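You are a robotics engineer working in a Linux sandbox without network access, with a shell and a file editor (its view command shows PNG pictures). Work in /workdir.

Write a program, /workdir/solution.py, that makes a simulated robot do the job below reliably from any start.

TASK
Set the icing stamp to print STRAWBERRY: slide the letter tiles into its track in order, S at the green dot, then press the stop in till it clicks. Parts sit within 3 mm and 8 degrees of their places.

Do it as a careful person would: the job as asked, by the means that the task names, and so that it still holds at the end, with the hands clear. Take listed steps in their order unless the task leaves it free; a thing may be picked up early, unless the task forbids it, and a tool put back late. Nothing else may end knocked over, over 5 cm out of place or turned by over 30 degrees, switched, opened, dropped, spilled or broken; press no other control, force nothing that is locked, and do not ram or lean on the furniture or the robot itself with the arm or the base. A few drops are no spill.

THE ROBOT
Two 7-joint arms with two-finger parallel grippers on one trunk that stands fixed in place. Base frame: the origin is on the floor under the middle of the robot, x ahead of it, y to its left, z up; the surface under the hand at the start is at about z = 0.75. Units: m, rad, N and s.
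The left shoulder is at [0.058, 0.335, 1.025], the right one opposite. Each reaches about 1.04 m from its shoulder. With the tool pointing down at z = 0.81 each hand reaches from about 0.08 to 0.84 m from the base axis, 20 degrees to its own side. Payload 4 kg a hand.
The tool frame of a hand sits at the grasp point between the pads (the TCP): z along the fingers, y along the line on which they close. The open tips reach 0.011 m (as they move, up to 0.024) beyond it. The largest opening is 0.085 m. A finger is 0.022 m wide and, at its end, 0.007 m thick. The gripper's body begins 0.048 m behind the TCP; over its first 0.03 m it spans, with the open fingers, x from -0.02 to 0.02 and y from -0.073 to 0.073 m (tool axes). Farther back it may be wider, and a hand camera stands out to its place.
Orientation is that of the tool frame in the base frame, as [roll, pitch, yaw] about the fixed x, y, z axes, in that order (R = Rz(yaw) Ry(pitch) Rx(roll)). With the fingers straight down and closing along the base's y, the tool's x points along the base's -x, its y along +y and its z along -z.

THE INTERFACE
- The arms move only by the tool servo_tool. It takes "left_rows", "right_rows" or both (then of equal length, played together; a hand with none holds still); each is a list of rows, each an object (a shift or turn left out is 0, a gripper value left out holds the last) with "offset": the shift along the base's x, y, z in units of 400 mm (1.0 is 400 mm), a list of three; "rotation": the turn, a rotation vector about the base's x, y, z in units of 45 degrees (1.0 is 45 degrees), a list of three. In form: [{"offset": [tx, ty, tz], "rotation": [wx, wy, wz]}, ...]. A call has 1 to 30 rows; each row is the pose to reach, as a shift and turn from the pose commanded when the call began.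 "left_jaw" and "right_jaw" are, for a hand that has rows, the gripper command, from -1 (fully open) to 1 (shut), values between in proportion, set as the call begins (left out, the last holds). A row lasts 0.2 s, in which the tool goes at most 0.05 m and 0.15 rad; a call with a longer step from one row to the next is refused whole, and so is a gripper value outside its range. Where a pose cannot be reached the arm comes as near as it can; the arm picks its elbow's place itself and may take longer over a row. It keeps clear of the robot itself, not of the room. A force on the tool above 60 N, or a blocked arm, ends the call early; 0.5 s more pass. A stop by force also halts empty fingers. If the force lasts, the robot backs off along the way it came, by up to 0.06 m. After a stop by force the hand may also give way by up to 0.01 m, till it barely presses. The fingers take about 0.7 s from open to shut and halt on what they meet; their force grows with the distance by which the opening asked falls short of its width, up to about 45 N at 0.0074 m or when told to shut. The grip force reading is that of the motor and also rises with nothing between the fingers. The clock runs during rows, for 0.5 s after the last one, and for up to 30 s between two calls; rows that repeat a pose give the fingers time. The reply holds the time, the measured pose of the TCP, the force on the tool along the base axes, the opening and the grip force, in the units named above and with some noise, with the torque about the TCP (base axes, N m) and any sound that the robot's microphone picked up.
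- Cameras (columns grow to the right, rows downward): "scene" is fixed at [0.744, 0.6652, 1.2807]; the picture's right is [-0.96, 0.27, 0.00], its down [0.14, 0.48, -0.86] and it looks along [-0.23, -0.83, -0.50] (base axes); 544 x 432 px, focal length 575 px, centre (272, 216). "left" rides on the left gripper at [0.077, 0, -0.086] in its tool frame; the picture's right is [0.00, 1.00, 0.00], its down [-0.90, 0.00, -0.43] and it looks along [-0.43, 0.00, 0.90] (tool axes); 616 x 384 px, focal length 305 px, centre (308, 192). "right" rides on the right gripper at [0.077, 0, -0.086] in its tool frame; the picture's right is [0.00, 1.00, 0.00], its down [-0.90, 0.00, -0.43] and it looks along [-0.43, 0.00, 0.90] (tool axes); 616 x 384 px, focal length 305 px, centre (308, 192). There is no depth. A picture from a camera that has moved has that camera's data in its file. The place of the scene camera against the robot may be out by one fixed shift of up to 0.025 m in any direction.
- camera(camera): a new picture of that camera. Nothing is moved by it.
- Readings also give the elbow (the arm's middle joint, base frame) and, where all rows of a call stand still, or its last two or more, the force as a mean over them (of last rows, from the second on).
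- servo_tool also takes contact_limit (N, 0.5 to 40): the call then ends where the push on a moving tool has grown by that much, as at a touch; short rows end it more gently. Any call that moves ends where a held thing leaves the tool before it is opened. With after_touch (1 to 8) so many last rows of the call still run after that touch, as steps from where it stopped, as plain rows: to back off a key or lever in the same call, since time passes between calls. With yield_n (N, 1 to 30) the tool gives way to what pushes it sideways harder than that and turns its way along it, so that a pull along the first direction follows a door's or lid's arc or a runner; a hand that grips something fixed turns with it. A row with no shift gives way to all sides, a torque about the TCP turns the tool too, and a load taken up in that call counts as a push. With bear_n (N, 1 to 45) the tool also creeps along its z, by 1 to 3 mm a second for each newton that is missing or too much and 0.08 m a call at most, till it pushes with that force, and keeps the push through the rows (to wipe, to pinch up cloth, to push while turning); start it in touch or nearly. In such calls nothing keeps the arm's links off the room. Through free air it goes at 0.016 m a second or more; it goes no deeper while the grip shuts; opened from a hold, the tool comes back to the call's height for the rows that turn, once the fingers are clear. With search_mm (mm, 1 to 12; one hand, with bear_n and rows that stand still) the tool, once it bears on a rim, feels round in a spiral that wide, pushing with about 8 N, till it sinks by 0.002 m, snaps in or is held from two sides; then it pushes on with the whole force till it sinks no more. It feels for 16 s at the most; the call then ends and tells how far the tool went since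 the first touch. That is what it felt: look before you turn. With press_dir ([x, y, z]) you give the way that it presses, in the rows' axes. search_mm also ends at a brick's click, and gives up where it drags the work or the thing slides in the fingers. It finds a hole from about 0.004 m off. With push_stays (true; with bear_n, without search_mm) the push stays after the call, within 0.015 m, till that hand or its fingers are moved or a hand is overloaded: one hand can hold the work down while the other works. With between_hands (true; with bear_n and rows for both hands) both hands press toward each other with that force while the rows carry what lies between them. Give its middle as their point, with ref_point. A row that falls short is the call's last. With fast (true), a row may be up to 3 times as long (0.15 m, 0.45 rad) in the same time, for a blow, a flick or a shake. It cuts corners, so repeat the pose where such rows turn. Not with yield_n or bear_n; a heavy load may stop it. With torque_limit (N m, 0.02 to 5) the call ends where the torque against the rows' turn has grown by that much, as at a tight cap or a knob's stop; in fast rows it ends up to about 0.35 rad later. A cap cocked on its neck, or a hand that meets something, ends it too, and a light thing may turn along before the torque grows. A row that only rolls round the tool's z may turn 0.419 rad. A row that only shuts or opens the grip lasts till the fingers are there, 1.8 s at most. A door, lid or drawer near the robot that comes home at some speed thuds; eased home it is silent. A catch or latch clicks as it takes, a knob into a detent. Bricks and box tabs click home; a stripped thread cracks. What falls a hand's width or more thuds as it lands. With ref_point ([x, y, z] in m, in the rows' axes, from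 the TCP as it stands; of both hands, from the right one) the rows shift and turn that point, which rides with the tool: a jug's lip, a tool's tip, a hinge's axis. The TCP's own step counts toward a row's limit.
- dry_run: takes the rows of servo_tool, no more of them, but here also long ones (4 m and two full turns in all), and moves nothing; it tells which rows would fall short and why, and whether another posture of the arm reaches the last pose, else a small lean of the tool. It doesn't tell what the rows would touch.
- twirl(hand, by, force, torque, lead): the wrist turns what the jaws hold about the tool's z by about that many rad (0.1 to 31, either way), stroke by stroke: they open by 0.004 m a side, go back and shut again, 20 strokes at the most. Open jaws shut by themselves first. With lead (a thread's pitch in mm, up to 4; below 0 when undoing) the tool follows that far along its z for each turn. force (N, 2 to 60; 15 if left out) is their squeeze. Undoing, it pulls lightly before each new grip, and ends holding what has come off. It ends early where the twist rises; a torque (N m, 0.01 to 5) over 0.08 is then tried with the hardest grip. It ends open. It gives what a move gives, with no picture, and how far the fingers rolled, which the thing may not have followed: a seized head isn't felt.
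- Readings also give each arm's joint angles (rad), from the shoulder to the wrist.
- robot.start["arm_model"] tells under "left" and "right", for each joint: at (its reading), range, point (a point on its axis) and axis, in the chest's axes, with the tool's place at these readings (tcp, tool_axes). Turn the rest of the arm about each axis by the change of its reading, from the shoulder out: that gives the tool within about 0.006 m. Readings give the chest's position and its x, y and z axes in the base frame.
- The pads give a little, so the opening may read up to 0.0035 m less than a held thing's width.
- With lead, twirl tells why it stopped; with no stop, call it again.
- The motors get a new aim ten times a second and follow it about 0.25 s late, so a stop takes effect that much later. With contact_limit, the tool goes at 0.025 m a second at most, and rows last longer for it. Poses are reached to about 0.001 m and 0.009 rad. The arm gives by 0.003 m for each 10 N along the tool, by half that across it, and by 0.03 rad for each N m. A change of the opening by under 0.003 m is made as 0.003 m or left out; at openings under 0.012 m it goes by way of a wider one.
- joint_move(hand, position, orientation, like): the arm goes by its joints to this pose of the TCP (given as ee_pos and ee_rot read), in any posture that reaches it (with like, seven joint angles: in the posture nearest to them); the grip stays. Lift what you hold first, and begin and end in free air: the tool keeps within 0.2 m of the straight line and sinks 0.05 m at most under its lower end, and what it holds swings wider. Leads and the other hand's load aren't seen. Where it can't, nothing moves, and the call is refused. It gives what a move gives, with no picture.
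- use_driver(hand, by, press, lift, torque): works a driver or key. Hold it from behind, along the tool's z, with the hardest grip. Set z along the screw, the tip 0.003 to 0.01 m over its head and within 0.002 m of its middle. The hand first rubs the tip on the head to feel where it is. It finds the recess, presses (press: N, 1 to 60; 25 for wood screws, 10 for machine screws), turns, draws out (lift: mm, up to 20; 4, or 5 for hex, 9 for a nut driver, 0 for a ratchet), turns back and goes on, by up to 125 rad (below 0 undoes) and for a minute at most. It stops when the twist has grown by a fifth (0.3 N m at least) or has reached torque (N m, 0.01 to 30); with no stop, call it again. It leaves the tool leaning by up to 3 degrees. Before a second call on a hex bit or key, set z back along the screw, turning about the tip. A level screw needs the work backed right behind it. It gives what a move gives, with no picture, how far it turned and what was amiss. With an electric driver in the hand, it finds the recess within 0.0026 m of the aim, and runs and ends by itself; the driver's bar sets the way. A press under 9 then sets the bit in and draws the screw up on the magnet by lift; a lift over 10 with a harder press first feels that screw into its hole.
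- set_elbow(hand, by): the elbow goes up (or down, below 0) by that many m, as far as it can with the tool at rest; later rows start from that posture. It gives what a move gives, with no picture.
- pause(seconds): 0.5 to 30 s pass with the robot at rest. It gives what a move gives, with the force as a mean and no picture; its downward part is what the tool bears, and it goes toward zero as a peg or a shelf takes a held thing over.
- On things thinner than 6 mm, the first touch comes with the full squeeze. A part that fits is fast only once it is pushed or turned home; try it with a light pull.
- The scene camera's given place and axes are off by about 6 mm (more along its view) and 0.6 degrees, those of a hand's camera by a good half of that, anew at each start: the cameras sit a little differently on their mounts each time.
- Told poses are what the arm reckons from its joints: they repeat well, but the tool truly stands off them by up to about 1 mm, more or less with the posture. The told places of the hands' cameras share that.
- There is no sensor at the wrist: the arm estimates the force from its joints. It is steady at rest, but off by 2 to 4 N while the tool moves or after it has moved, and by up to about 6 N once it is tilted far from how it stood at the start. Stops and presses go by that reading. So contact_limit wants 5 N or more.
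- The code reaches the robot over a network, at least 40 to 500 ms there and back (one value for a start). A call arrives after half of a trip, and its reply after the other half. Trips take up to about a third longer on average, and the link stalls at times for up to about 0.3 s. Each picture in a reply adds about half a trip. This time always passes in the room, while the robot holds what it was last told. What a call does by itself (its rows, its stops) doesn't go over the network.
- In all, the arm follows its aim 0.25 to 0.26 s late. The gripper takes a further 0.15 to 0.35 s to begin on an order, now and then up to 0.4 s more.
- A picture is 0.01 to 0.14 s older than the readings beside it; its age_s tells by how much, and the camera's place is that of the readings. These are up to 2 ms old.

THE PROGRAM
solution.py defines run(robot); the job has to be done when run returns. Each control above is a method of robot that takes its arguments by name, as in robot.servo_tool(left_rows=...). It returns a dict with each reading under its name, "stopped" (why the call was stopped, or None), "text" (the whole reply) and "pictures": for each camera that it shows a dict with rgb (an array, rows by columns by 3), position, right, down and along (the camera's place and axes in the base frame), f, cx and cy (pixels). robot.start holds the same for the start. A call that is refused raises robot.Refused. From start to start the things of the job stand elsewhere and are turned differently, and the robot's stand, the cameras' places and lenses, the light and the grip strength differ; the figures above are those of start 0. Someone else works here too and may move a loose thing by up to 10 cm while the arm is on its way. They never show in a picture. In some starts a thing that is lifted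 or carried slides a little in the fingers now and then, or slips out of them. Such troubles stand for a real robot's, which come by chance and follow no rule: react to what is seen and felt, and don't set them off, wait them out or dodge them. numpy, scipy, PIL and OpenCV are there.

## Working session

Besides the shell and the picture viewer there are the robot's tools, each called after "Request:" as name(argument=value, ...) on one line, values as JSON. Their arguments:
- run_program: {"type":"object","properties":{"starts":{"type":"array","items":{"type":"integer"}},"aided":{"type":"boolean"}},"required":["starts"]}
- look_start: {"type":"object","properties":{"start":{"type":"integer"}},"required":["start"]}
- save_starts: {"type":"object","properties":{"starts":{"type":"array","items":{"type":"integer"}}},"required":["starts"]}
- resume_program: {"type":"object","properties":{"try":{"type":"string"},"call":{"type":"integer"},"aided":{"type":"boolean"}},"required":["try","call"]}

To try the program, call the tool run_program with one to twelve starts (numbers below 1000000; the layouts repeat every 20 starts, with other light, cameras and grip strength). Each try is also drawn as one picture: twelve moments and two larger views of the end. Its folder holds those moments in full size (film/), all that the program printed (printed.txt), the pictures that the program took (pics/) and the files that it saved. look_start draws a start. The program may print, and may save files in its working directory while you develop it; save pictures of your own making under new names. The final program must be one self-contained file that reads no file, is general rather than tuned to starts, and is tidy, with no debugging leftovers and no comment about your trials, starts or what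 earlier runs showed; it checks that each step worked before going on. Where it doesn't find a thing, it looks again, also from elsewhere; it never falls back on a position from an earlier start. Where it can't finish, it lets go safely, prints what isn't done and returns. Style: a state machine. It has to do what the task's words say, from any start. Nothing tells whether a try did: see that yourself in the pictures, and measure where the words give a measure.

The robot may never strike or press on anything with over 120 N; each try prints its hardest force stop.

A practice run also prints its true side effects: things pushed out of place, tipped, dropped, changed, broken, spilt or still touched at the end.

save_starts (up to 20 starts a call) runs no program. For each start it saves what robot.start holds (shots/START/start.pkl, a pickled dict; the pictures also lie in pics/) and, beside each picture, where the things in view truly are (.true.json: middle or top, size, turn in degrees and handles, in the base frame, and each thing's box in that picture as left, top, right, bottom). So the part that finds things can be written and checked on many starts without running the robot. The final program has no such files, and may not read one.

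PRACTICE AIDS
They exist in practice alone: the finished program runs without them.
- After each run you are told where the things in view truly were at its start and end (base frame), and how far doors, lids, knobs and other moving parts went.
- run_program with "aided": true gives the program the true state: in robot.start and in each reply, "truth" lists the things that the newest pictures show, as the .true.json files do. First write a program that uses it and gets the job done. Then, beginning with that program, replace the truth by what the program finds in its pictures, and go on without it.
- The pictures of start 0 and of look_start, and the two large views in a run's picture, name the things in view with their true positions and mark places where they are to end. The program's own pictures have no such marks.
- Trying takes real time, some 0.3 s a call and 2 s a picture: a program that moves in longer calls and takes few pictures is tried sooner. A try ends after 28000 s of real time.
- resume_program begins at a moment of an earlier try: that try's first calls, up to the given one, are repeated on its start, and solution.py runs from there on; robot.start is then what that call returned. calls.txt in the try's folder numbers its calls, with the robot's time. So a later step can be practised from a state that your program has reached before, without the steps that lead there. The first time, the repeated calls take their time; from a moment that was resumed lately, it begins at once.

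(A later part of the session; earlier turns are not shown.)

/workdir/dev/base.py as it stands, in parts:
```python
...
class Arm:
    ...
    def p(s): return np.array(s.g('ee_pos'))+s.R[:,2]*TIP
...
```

View /workdir/pics/z.png

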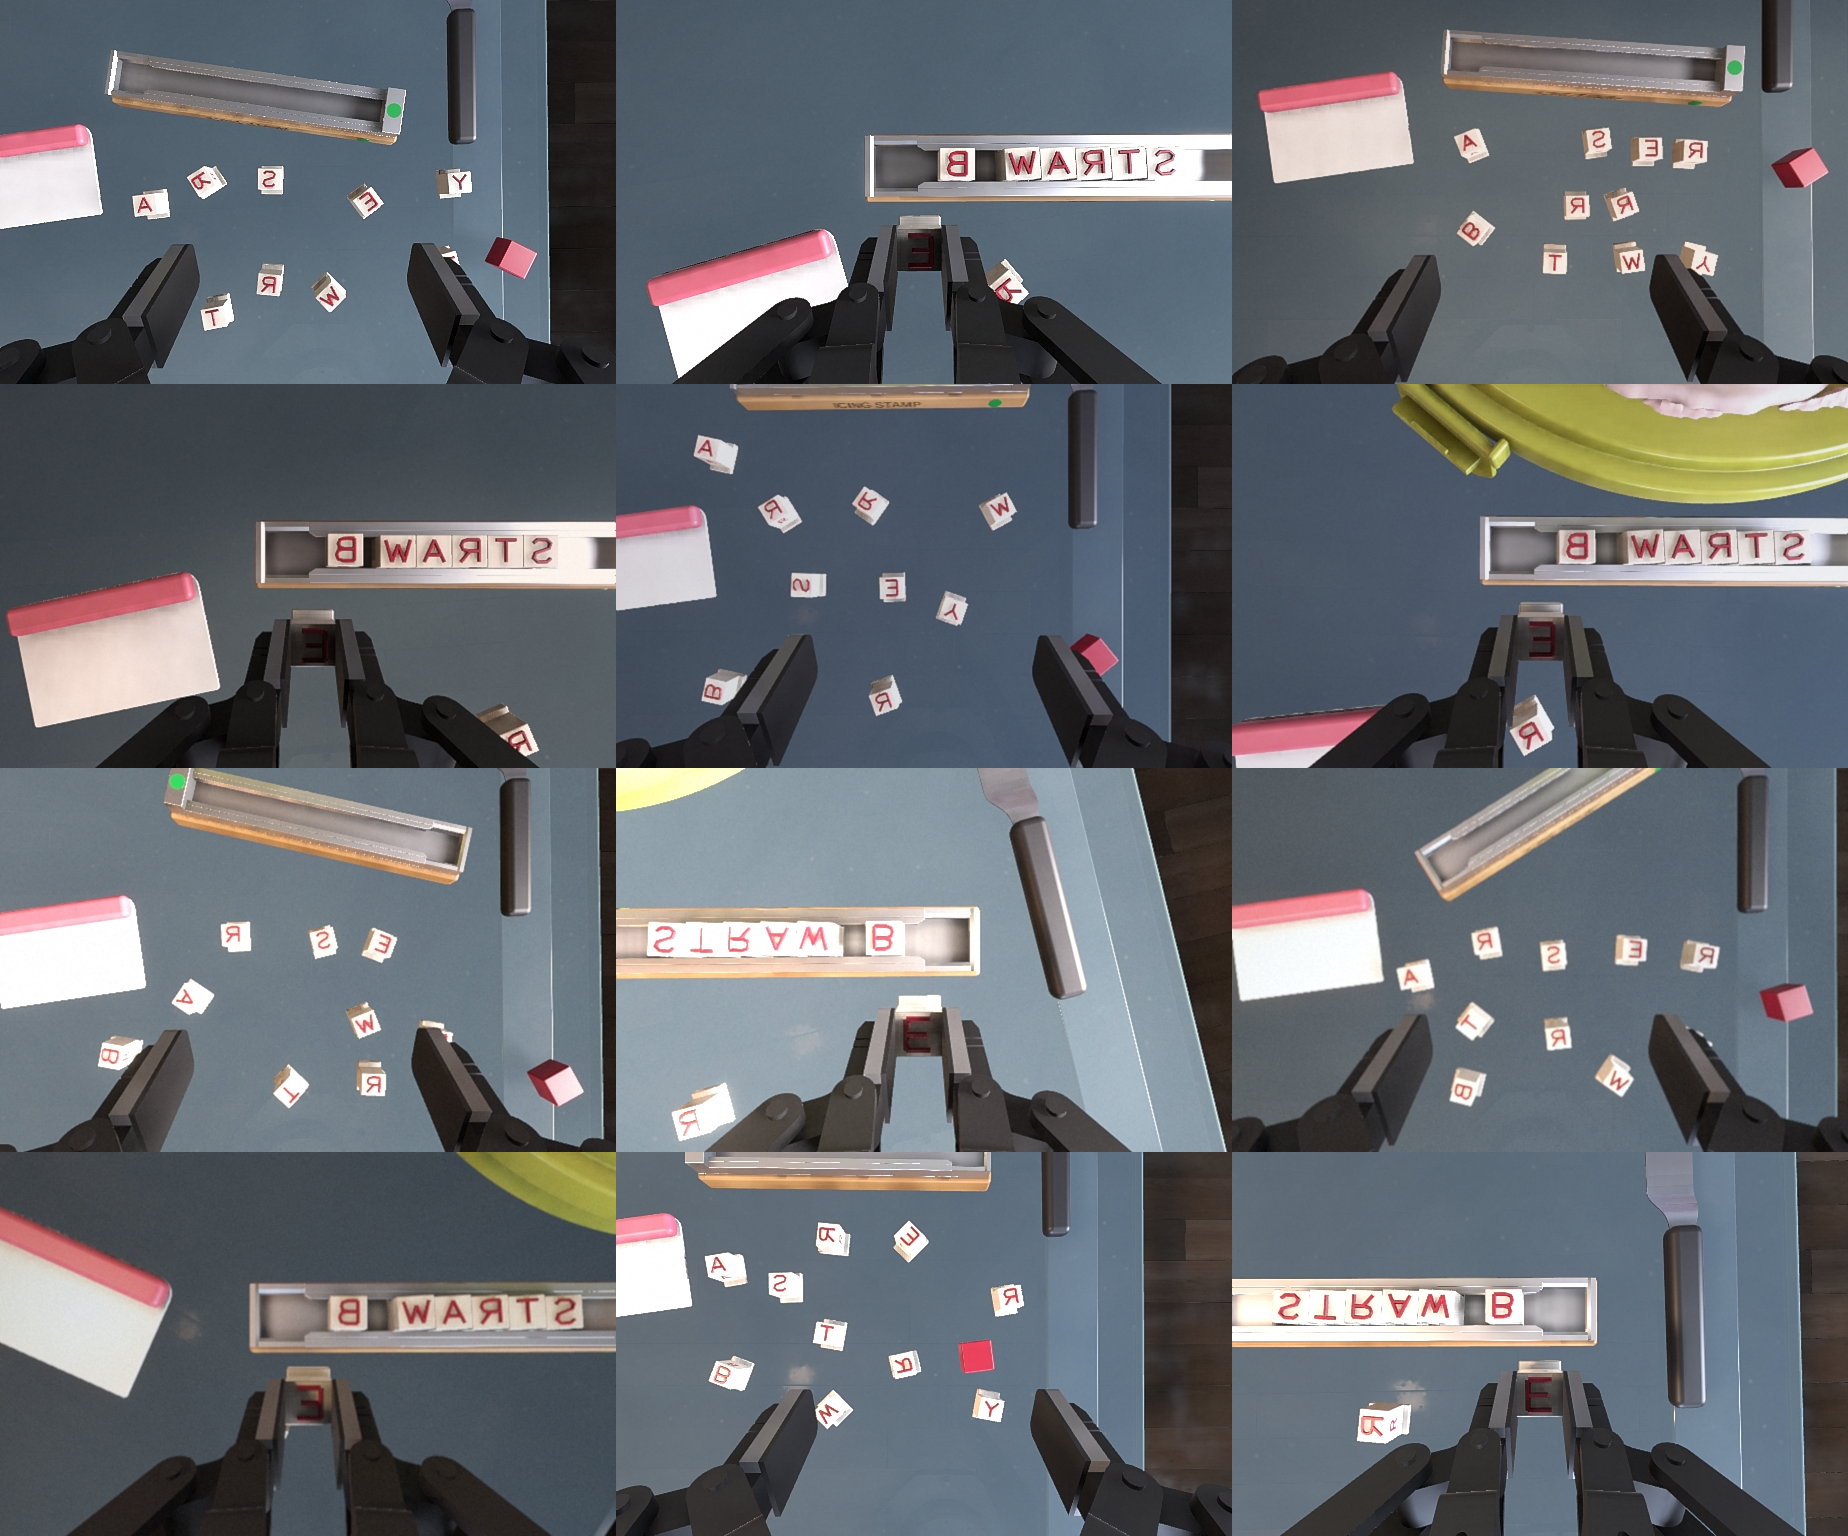

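View /workdir/pics/z2.png

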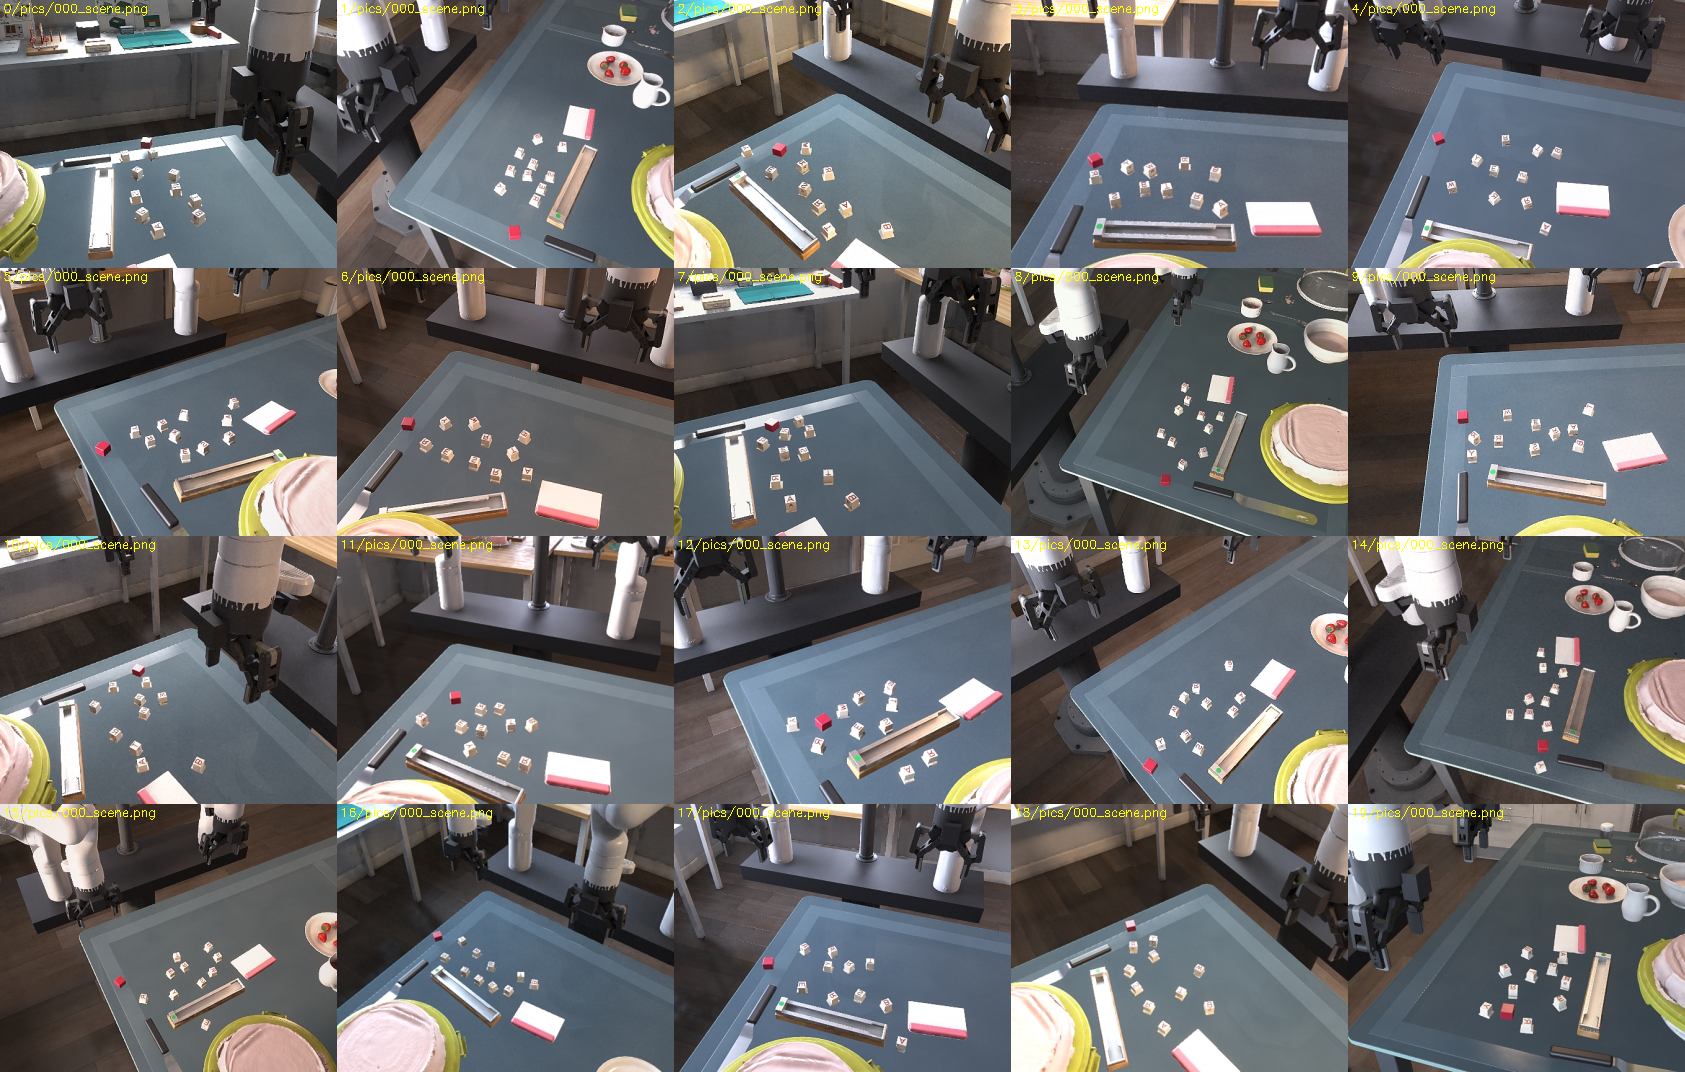

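```bash
cd /workdir && grep -E "^(touch|press|stop in|home)|snap" runs/008_start4/printed.txt runs/008_start19/printed.txt | cut -c1-170 | head -40; python3 - <<'E'
import json,glob,collections,numpy as np
d=collections.defaultdict(dict)
for s in range(20):
    for f in glob.glob(f'shots/{s}/pics/*.true.json'):
        for t in json.load(open(f))['things']:
            if 'tile' not in t['name']: d[t['name']][s]=t
for n,v in d.items():
    c=np.array([t['centre'] for t in v.values()]); t=list(v.values())[0]
    print(n,len(v),t['size'],'top',max(t['foot_top_z'][1] for t in v.values()),c.min(0)[:2],c.max(0)[:2])
E
```

```text
runs/008_start4/printed.txt:home t 285.3 p [0.8158 0.1747 0.792 ] F [0.2, 2.9, 4.6] w 0.0 30.5
runs/008_start4/printed.txt:stop in t 302.3 p [0.8145 0.1816 0.7992] F [0.9, 1.7, -0.1] w 0.0258 37.0
runs/008_start4/printed.txt:touch t 310.6 p [0.8221 0.183  0.7982] F [1.1, -0.3, 0.0] w 0.0 28.0
runs/008_start4/printed.txt:press t 311.8 p [0.8217 0.1828 0.7981] F [1.7, -0.1, 2.1] w 0.0 27.9
runs/008_start4/printed.txt:press t 313.0 p [0.8219 0.1827 0.7981] F [1.4, 0.0, 3.2] w 0.0 27.7
runs/008_start4/printed.txt:press t 314.2 p [0.8223 0.1828 0.798 ] F [1.1, 0.2, 4.1] w 0.0 27.8
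runs/008_start4/printed.txt:press t 315.3 p [0.8223 0.1828 0.798 ] F [0.8, 0.7, 6.2] w 0.0 27.6
runs/008_start4/printed.txt:press t 316.5 p [0.8223 0.1829 0.7981] F [0.3, 0.7, 7.3] w 0.0 27.6
runs/008_start4/printed.txt:press t 317.7 p [0.8224 0.1829 0.798 ] F [-1.0, 1.1, 9.5] w 0.0 28.1
runs/008_start4/printed.txt:press t 318.8 p [0.8225 0.1828 0.798 ] F [-1.5, 1.3, 10.6] w 0.0 27.0
runs/008_start4/printed.txt:press t 320.0 p [0.8227 0.1829 0.7979] F [-2.5, 0.8, 12.5] w 0.0 27.6
runs/008_start4/printed.txt:press t 321.2 p [0.8231 0.183  0.7978] F [-3.4, 1.6, 13.8] w 0.0 27.8
runs/008_start4/printed.txt:press t 322.4 p [0.8235 0.183  0.7977] F [-4.1, 1.2, 15.5] w 0.0 28.1
runs/008_start4/printed.txt:press t 323.6 p [0.8237 0.1829 0.7977] F [-3.3, 1.3, 16.1] w 0.0 27.5
runs/008_start19/printed.txt:home t 382.8 p [0.8027 0.0361 0.7896] F [0.7, -5.2, -1.3] w 0.0 40.5
runs/008_start19/printed.txt:stop in t 400.1 p [0.8018 0.0303 0.7996] F [0.1, -2.3, 2.1] w 0.026 49.7
runs/008_start19/printed.txt:touch t 407.0 p [0.8092 0.0282 0.7975] F [0.4, -0.3, 3.2] w 0.0 39.7
runs/008_start19/printed.txt:press t 408.2 p [0.8095 0.0283 0.7976] F [-0.4, -0.2, 5.3] w 0.0 39.8
runs/008_start19/printed.txt:press t 409.4 p [0.8096 0.0281 0.7975] F [-1.6, 0.8, 6.7] w 0.0 40.2
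runs/008_start19/printed.txt:press t 410.6 p [0.8096 0.028  0.7975] F [-1.7, 0.4, 8.7] w 0.0 40.2
runs/008_start19/printed.txt:press t 411.8 p [0.8097 0.0279 0.7974] F [-2.1, 0.7, 9.7] w 0.0 40.1
runs/008_start19/printed.txt:press t 413.0 p [0.8098 0.0279 0.7974] F [-2.6, 0.8, 10.8] w 0.0 40.7
runs/008_start19/printed.txt:press t 414.2 p [0.8099 0.028  0.7972] F [-3.5, 1.2, 12.8] w 0.0 40.1
runs/008_start19/printed.txt:press t 415.4 p [0.8101 0.0278 0.7972] F [-3.9, 1.2, 13.8] w 0.0 40.2
runs/008_start19/printed.txt:press t 416.6 p [0.8104 0.0275 0.797 ] F [-3.0, 1.4, 15.3] w 0.0 39.5
runs/008_start19/printed.txt:press t 417.8 p [0.8106 0.0271 0.7968] F [-2.7, 1.0, 16.1] w 0.0 39.5
runs/008_start19/printed.txt:press t 418.9 p [0.8107 0.027  0.7968] F [-3.3, 1.1, 17.3] w 0.0 40.2
runs/008_start19/printed.txt:  NOTE 420.1 left  ['heard: snap']
runs/008_start19/printed.txt:press t 420.1 p [0.8104 0.0279 0.7962] F [-5.8, 2.1, 19.0] w 0.0 40.0
icing stamp 20 [0.254, 0.044, 0.035] top 0.785 [ 0.664 -0.079] [0.818 0.136]
end stop 20 [0.026, 0.026, 0.021] top 0.771 [ 0.488 -0.299] [0.676 0.022]
icing scraper 19 [0.13, 0.085, 0.012] top 0.762 [0.608 0.15 ] [0.708 0.35 ]
strawberry 11 [0.037, 0.032, 0.028] top 0.787 [0.61  0.407] [0.71  0.652]Traceback (most recent call last):
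  File "<stdin>", line 9, in <module>
KeyError: 'size'
```

```bash
cd /workdir && python3 - <<'E'
import json,glob,collections,numpy as np
d=collections.defaultdict(dict)
for s in range(20):
    for f in glob.glob(f'shots/{s}/pics/*.true.json'):
        for t in json.load(open(f))['things']:
            if 'tile' not in t['name'] and 'size' in t: d[t['name']][s]=t
for n,v in d.items():
    c=np.array([t['centre'] for t in v.values()]); t=list(v.values())[0]
    print(n,len(v),t['size'],'top',max(t['foot_top_z'][1] for t in v.values()),c.min(0)[:2],c.max(0)[:2])
E
cat > dev/p1_head.py <<'E'
"""Set the icing stamp to print STRAWBERRY, and lock the row with the end stop.

The hand cameras find the stamp, the letter tiles and the stop. Each tile is
gripped the right way round (by way of a free spot on the table where the arm
cannot do that at once), lowered into the open end of the track and slid under
the rails. Then the row is pushed home and the stop is pressed in till it clicks.

Units: m, rad, N. Places are in the base frame unless a name says otherwise.
"""
from dataclasses import dataclass

import cv2
import numpy as np
from scipy import ndimage
from scipy.optimize import least_squares
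from scipy.spatial.transform import Rotation

WORD = "STRAWBERRY"
MM = 0.001
TABLE = 0.75
UP = np.array([0.0, 0.0, 1.0])
QUARTER = np.pi / 2


# ---------------------------------------------------------------- geometry

def wrap(angle, period=2 * np.pi):
    return (angle + period / 2) % period - period / 2


def about(axis, angle):
    return Rotation.from_euler(axis, angle).as_matrix()


def direction(angle):
    return np.array([np.cos(angle), np.sin(angle), 0.0])


def over(place, height):
    """The point at this height above the table, over the place."""
    return np.array([place[0], place[1], TABLE + height])


def distance(a, b):
    return np.hypot(a[0] - b[0], a[1] - b[1])


def box(xs, ys, zs):
    """The corners of a box whose sides are given in mm."""
    return np.array([(x, y, z) for x in xs for y in ys for z in zs]) * MM


def rounded_box(half_x, half_y, height, radius):
    """The corners of a box on z = 0 with its edges taken off, sides in mm."""
    cut = 0.6 * radius
    xs, ys = [(-half_x + c, half_x - c) for c in (0, cut)], [(-half_y + c, half_y - c) for c in (0, cut)]
    zs = [(c, height - c) for c in (0, cut)]
    return np.vstack([box(xs[0], ys[1], zs[1]), box(xs[1], ys[0], zs[1]), box(xs[1], ys[1], zs[0])])


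def laid(solids, rotation):
    """Convex solids turned over and laid on z = 0, with their middle above the origin."""
    turned = [corners @ rotation.T for corners in solids]
    low, high = np.vstack(turned).min(0), np.vstack(turned).max(0)
    return [corners - [*(low + high)[:2] / 2, low[2]] for corners in turned]


# The stamp: x runs along the track to the green dot, z up from the table.
STAMP = [rounded_box(127, 22, 18, 3),
         box((-124, 124), (-18.4, 18.4), (18, 29.5)),
         box((107.5, 124), (-18.4, 18.4), (18, 35))]
DOT = np.array([115.5, 0, 35]) * MM
FLOOR = 20 * MM          # height of the track's floor
POCKET = -106.5 * MM     # middle of the open end, where parts go in and the stop sits
FIRST_PLACE = 97.5 * MM  # middle of the tile at the dot
PITCH = 20 * MM

# A tile: x runs along the track, y to the top of its letter.
TILE = [box((-10, 10), (-9, 9), (4, 23)), box((-10, 10), (-13, 13), (0, 4))]
RELIEF = box((-5, 5), (-6, 6), (23, 25))
LETTER_HEIGHT = 24.2 * MM
STOP = [rounded_box(13, 13, 21, 1.5)]

# The strokes of the letters as they read in print, in mm; on the tiles they are mirrored.
STROKES = {
    "S": [[(4.4, 4.5), (2.5, 6.2), (-2.5, 6.2), (-4.6, 4.0), (-3.6, 1.3), (3.6, -1.3), (4.6, -4.0),
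           (2.5, -6.2), (-2.5, -6.2), (-4.4, -4.5)]],
    "T": [[(-5.3, 6.2), (5.3, 6.2)], [(0, 6.2), (0, -6.2)]],
    "R": [[(-4.9, -6.2), (-4.9, 6.2), (1.3, 6.2), (3.9, 5.2), (4.9, 3.1), (3.9, 1.0), (1.5, 0), (-4.9, 0)],
          [(0.5, 0), (4.9, -6.2)]],
    "A": [[(-5.4, -6.2), (0, 6.2), (5.4, -6.2)], [(-3.6, -2.2), (3.6, -2.2)]],
    "W": [[(-6.7, 6.2), (-3.3, -6.2), (0, 3.6), (3.3, -6.2), (6.7, 6.2)]],
    "B": [[(-4.8, 0.4), (1.2, 0.4), (3.4, 1.5), (4.0, 3.3), (3.4, 5.1), (1.2, 6.2), (-4.8, 6.2), (-4.8, -6.2),
           (1.6, -6.2), (4.0, -5.0), (4.8, -2.9), (4.0, -0.8), (1.2, 0.4)]],
    "E": [[(4.8, 6.2), (-4.8, 6.2), (-4.8, -6.2), (4.8, -6.2)], [(-4.8, 0), (3.1, 0)]],
    "Y": [[(-5.3, 6.2), (0, 0), (5.3, 6.2)], [(0, 0), (0, -6.2)]],
}


@dataclass(eq=False)
class Thing:
    """A thing as seen: its name, how it lies, its place at its foot and its turn."""
    name: str
    place: np.ndarray
    yaw: float
    score: float = 0.0
    lie: str = "upright"

    def to_base(self, points):
        c, s = np.cos(self.yaw), np.sin(self.yaw)
        return np.asarray(points) @ np.array([[c, s, 0], [-s, c, 0], [0, 0, 1]]) + self.place

    def to_local(self, points):
        return (np.asarray(points) - self.place) @ about("z", self.yaw)

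    def moved(self, x, y, turn):
        """A copy, shifted along its own axes and turned."""
        return Thing(self.name, self.to_base([x, y, 0]), self.yaw + turn, self.score, self.lie)

E
cat > dev/p2_vis.py <<'E'

# ---------------------------------------------------------------- pictures

class View:
    """A picture of a hand camera that looks straight down."""

    def __init__(self, picture, opening, mount):
        self.rgb = picture["rgb"].astype(np.float32)
        self.focal, self.centre = picture["f"], np.array([picture["cx"], picture["cy"]])
        self.told_place = np.array(picture["position"])
        self.told_axes = Rotation.from_matrix(np.array([picture[k] for k in ("right", "down", "along")]).T)
        self.set_mount(mount)
        rows, columns = np.indices(self.rgb.shape[:2])
        across, down = (columns - self.centre[0]) / self.focal, (rows - self.centre[1]) / self.focal
        self.past_fingers = down < 0.06 + 0.6 * np.maximum(abs(across) - 0.085 - 4.1 * opening, 0)
        self.ink = self.rgb[..., 0] - self.rgb[..., 1]
        smooth = cv2.GaussianBlur(self.rgb, (0, 0), 0.7)
        red, green, blue = smooth.transpose(2, 0, 1)
        self.redness = (red - 2 * green + blue) / (red + green + blue + 40)
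        self.greenness = (green - np.maximum(red, blue)) / (green + 20)
        self.solid = self._not_table(smooth, across, down)
        inside, outside = (cv2.distanceTransform(m.astype(np.uint8), cv2.DIST_L2, 0)
                           for m in (self.solid, ~self.solid))
        self.outline_gap = cv2.GaussianBlur(np.where(self.solid, 0.5 - inside, outside - 0.5), (0, 0), 0.7)

    def _not_table(self, smooth, across, down):
        """Where the picture differs from the smoothly shaded colour of the table."""
        logs = np.log(smooth + 12)
        tones = np.dstack([logs.mean(2), logs[..., 0] - logs[..., 2], logs[..., 1] - logs[..., ::2].mean(2)])
        terms = np.dstack([np.ones_like(across), across, down, across ** 2, down ** 2, across * down])
        samples, sample_terms = (a[::6, ::6][self.past_fingers[::6, ::6]] for a in (tones, terms))
        tolerance = np.array([0.2, 0.08, 0.05])
        trials = samples[::25]
        alike = (abs(samples[None] - trials[:, None]) < tolerance).all(2)
        table = alike[np.argmax(alike.sum(1) * np.exp(-3 * trials[:, 1]))]
        for _ in range(4):
            fit = np.linalg.solve(sample_terms[table].T @ sample_terms[table] + np.diag([0, 1, 1, 1, 1, 1]),
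                                  sample_terms[table].T @ samples[table])
            table = (abs(samples - sample_terms @ fit) < 0.7 * tolerance).all(1)
        light, warmth, green = (tones - terms @ fit).transpose(2, 0, 1)
        self.light = light
        solid = (abs(light) > 0.45) | (warmth + 0.15 * abs(light) > 0.17) | (abs(green) > 0.15)
        solid = cv2.morphologyEx(solid.astype(np.uint8), cv2.MORPH_OPEN, np.ones((3, 3))) > 0
        gaps, _ = ndimage.label(~solid)
        return solid | (np.bincount(gaps.ravel()) < 400)[gaps]

    def set_mount(self, mount):
        """Correct the camera's told pose by a shift and a turn in its own axes."""
        self.place = self.told_place + self.told_axes.apply(mount[:3])
        self.axes = (self.told_axes * Rotation.from_rotvec(mount[3:])).as_matrix()

    def project(self, points):
        seen = (np.asarray(points) - self.place) @ self.axes
        return self.centre + self.focal * seen[..., :2] / seen[..., 2:]

    def on_level(self, pixel, height):
        """The point at this height above the table that the pixel shows."""
        ray = self.axes @ np.append((np.asarray(pixel) - self.centre) / self.focal, 1)
        return self.place + ray * (TABLE + height - self.place[2]) / ray[2]

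    def pixel_size(self, height):
        return (self.place[2] - TABLE - height) / self.focal

    def shows(self, points):
        return sample(self.past_fingers, self.project(points), outside=0) > 0.99

    def blobs(self, mask, height, least_area, most_area):
        """The middles of the mask's patches whose area, in square mm, is within these bounds."""
        _, _, stats, middles = cv2.connectedComponentsWithStats(mask.astype(np.uint8))
        areas = stats[1:, cv2.CC_STAT_AREA] * (self.pixel_size(height) / MM) ** 2
        return [self.on_level(m, height) for m in middles[1:][(areas > least_area) & (areas < most_area)]]


def sample(image, pixels, outside=0.0):
    """The image's values at these pixels, interpolated."""
    pixels = np.asarray(pixels)
    where = pixels.reshape(-1, 2).T[::-1]
    return ndimage.map_coordinates(image, where, np.float32, order=1, cval=outside).reshape(pixels.shape[:-1])


def normalised(patches):
    patches = patches - patches.mean(-1, keepdims=True)
    return patches / (np.linalg.norm(patches, axis=-1, keepdims=True) + 1e-9)


class LetterReader:
    """Finds the letters on top of upright tiles by matching drawn ones."""
    STEP = 0.1 * MM
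    TURNS = np.radians(np.arange(0, 360, 6))

    def __init__(self):
        grid = np.array([(x, y, 0) for x in np.arange(-9, 9.1, 0.5) for y in np.arange(-9, 9.1, 0.5)]) * MM
        self.face = grid[(abs(grid[:, 0]) < 8.6 * MM) & (abs(grid[:, 1]) < 8.1 * MM)]
        self.disc = grid[np.linalg.norm(grid, axis=1) < 9.1 * MM]
        self.models, self.middles, turned = {}, {}, []
        for name, strokes in STROKES.items():
            drawing = np.zeros((301, 301), np.float32)
            for stroke in strokes:
                cv2.polylines(drawing, [np.int32(np.round(self._pixels(np.multiply(stroke, [-MM, MM]))))],
                              False, 1.0, 19)
            drawing = cv2.GaussianBlur(drawing, (0, 0), 6)
            self.middles[name] = np.append((np.array(ndimage.center_of_mass(drawing))[::-1] - 150) * self.STEP, 0)
            slope_y, slope_x = np.gradient(drawing, self.STEP)
            ink, dx, dy = (sample(a, self._pixels(self.face)) for a in (drawing, slope_x, slope_y))
            model = np.stack([ink, dx, dy, dy * self.face[:, 0] - dx * self.face[:, 1], np.ones_like(ink)], 1)
            self.models[name] = normalised(ink), np.linalg.pinv(model)
            turned.append([sample(drawing, self._pixels(self.disc @ about("z", turn) + self.middles[name]))
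                           for turn in self.TURNS])
        self.turned = normalised(np.array(turned))

    def _pixels(self, points):
        return points[..., :2] / self.STEP + 150

    def refine(self, view, tile):
        """The tile moved to where its letter fits the picture best, with the likeness as its score."""
        ink, solver = self.models[tile.name]
        for _ in range(10):
            patch = sample(view.ink, view.project(tile.to_base(self.face + UP * LETTER_HEIGHT)))
            gain, *steps, _ = solver @ patch
            steps = np.clip(-np.array(steps) / max(gain, 1e-3), [-MM, -MM, -0.1], [MM, MM, 0.1])
            tile = tile.moved(*steps)
        tile.score = float(normalised(patch) @ ink)
        return tile

    def read(self, view, base=0.0):
        """The upright tiles in the picture that stand at this height above the table."""
        height = base + LETTER_HEIGHT
        names, tiles = list(STROKES), []
        for threshold in (0.07, 0.14):
            for middle in view.blobs(view.redness > threshold, height, 20, 230):
                if any(distance(middle, tile.place) < 12 * MM for tile in tiles):
                    continue
                if not view.shows(self.disc[::7] + middle).all():
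                    continue
                likeness = self.turned @ normalised(sample(view.ink, view.project(self.disc + middle)))
                guesses = []
                for index in np.argsort(-likeness.max(1))[:4]:
                    turns = likeness[index] * (likeness[index] == ndimage.maximum_filter1d(likeness[index], 11, mode="wrap"))
                    for turn in self.TURNS[np.argsort(-turns)[:2]]:
                        place = over(middle - about("z", turn) @ self.middles[names[index]], base)
                        guesses.append(self.refine(view, Thing(names[index], place, turn)))
                best = max(guesses, key=lambda tile: tile.score)
                if best.score > 0.7:
                    tiles.append(best)
        return tiles


def outline(view, thing, solids):
    """Points of the thing, in its own frame, on its outline in the picture, and the outline's normals."""
    pixels = [view.project(thing.to_base(corners)) for corners in solids]
    hulls = [cv2.convexHull(p.astype(np.float32), returnPoints=False)[:, 0] for p in pixels]
    sides = [np.roll(p[hull], -1, 0) - p[hull] for p, hull in zip(pixels, hulls)]
    outward = [side[:, ::-1] * [1, -1] / (np.linalg.norm(side, axis=1, keepdims=True) + 1e-9) for side in sides]
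    points, normals = [], []
    for index, (corners, hull) in enumerate(zip(solids, hulls)):
        ends = np.append(0, np.cumsum(np.linalg.norm(sides[index], axis=1)))
        along = np.arange(0.5, ends[-1], 2.0)
        edge = np.searchsorted(ends, along) - 1
        share = ((along - ends[edge]) / np.diff(ends)[edge])[:, None]
        on_edge = corners[hull[edge]] * (1 - share) + corners[np.roll(hull, -1)[edge]] * share
        beside = view.project(thing.to_base(on_edge)) + 0.2 * outward[index][edge]
        bare = np.ones(len(edge), bool)
        for other in set(range(len(solids))) - {index}:
            bare &= ((beside[:, None] - pixels[other][hulls[other]]) * outward[other]).sum(2).max(1) > 0
        points.append(on_edge[bare])
        normals.append(outward[index][edge[bare]])
    return np.vstack(points), np.vstack(normals)


def fit_outline(views, thing, solids, reaches=(10, 8, 6, 4, 3, 2, 2, 2)):
    """The thing moved to where its outline fits the pictures; its score is the share that fits."""
    nudges = np.diag([MM, MM, 0.01])
    for reach in reaches:
        slopes, gaps, facing = [], [], []
        for view in views:
            points, normals = outline(view, thing, solids)
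            shown = view.shows(thing.to_base(points))
            points, normals = points[shown], normals[shown]
            pixels = view.project(thing.to_base(points))
            inner, gap, outer = (sample(view.outline_gap, pixels + k * normals, 99) for k in (-1.5, 0, 1.5))
            shifts = [view.project(thing.moved(*nudge).to_base(points)) - pixels for nudge in nudges]
            slopes.append(np.stack([(shift * normals).sum(1) for shift in shifts], 1))
            gaps.append(gap)
            facing.append(outer - inner > 1.8)
        slopes, gaps, facing = np.vstack(slopes), np.concatenate(gaps), np.concatenate(facing)
        weighted = slopes.T * facing * np.clip(1 - (gaps / reach) ** 2, 0, 1) ** 2
        thing = thing.moved(*nudges @ np.linalg.solve(weighted @ slopes + 0.5 * np.eye(3), -weighted @ gaps))
    thing.score = float(np.sum(facing & (abs(gaps) < 2)) / max(len(gaps), 30))
    return thing


def find_stamp(views):
    """The stamp, found from the green dot on its end block, or None."""
    inner = np.array([(x, y, 25) for x in range(-115, 120, 10) for y in (-14, 14)]) * MM
    outer = inner * [1, 2.4, 0.5]
    found = []
    for view in views:
        for dot in view.blobs((view.greenness > 0.15) & view.past_fingers, DOT[2], 40, 200):
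            guesses = [Thing("stamp", dot - about("z", yaw) @ DOT, yaw) for yaw in np.radians(np.arange(0, 360, 2))]
            spots = np.array([guess.to_base(np.stack([inner, outer])) for guess in guesses])
            filled = sum((2 * sample(v.solid, v.project(spots)) - 1) * v.shows(spots) for v in views).sum(2)
            found.append(fit_outline(views, guesses[np.argmax(filled[:, 0] - filled[:, 1])], STAMP))
    return max((stamp for stamp in found if stamp.score > 0.5), key=lambda stamp: stamp.score, default=None)


def find_stops(view, base=0.0):
    """The red blocks of the stop's shape in the picture that stand at this height above the table."""
    red = cv2.morphologyEx((view.redness > 0.1).astype(np.uint8), cv2.MORPH_OPEN, np.ones((5, 5)))
    stops = []
    for middle in view.blobs(red, base + 15 * MM, 300, 1700):
        if view.shows(middle + box((-12, 12), (-12, 12), (0,))).all():
            guesses = [Thing("stop", over(middle, base), yaw) for yaw in np.radians([0, 22, 45, 68])]
            stops.append(max((fit_outline([view], guess, STOP) for guess in guesses), key=lambda s: s.score))
    return [stop for stop in stops if stop.score > 0.5]

E
cat > dev/ld.py <<'E'
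import pickle,sys,time,glob
exec(open('/workdir/dev/p1_head.py').read()); exec(open('/workdir/dev/p2_vis.py').read())
np.set_printoptions(precision=4,suppress=True,linewidth=170)
RUNS=['007_start0','008_start1','008_start4','008_start5','008_start6','008_start12','008_start19']
def load(s): return pickle.load(open(f'/workdir/runs/{s}/log.pkl','rb'))['log']
def mk(r,mount=np.zeros(6)): return View(r['pictures'][r['side']],r['state'][r['side']+'_width'],mount)
def grid(ims,cols,f='/workdir/pics/z.png'):
    ims=list(ims)
    while len(ims)%cols: ims.append(ims[0]*0)
    cv2.imwrite(f,np.vstack([np.hstack(ims[i:i+cols]) for i in range(0,len(ims),cols)])[...,::-1])
def overlay(v):
    im=v.rgb.astype(np.uint8).copy(); e=v.solid&~ndimage.binary_erosion(v.solid); im[e]=(255,255,0); im[~v.past_fingers]//=2; return im
E
cat > dev/t1.py <<'E'
exec(open('/workdir/dev/ld.py').read())
ims=[]
for s in RUNS[:6]:
    L=load(s); st=[r for r in L if r['tag']=='stamp']
    for r in (L[2],st[len(st)//2]):
        t=time.time(); v=mk(r); ims.append(overlay(v))
print(time.time()-t)
grid(ims,3)
E
python3 dev/t1.py
```

```text
icing stamp 20 [0.254, 0.044, 0.035] top 0.785 [ 0.664 -0.079] [0.818 0.136]
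end stop 20 [0.026, 0.026, 0.021] top 0.771 [ 0.488 -0.299] [0.676 0.022]
icing scraper 19 [0.13, 0.085, 0.012] top 0.762 [0.608 0.15 ] [0.708 0.35 ]
strawberry 11 [0.037, 0.032, 0.028] top 0.787 [0.61  0.407] [0.71  0.652]
strawberry puree jug 3 [0.115, 0.075, 0.1] top 0.85 [0.785 0.315] [0.835 0.515]
icing spatula 9 [0.346, 0.032, 0.025] top 0.787 [ 0.809 -0.245] [ 0.909 -0.045]
0.041356563568115234
```

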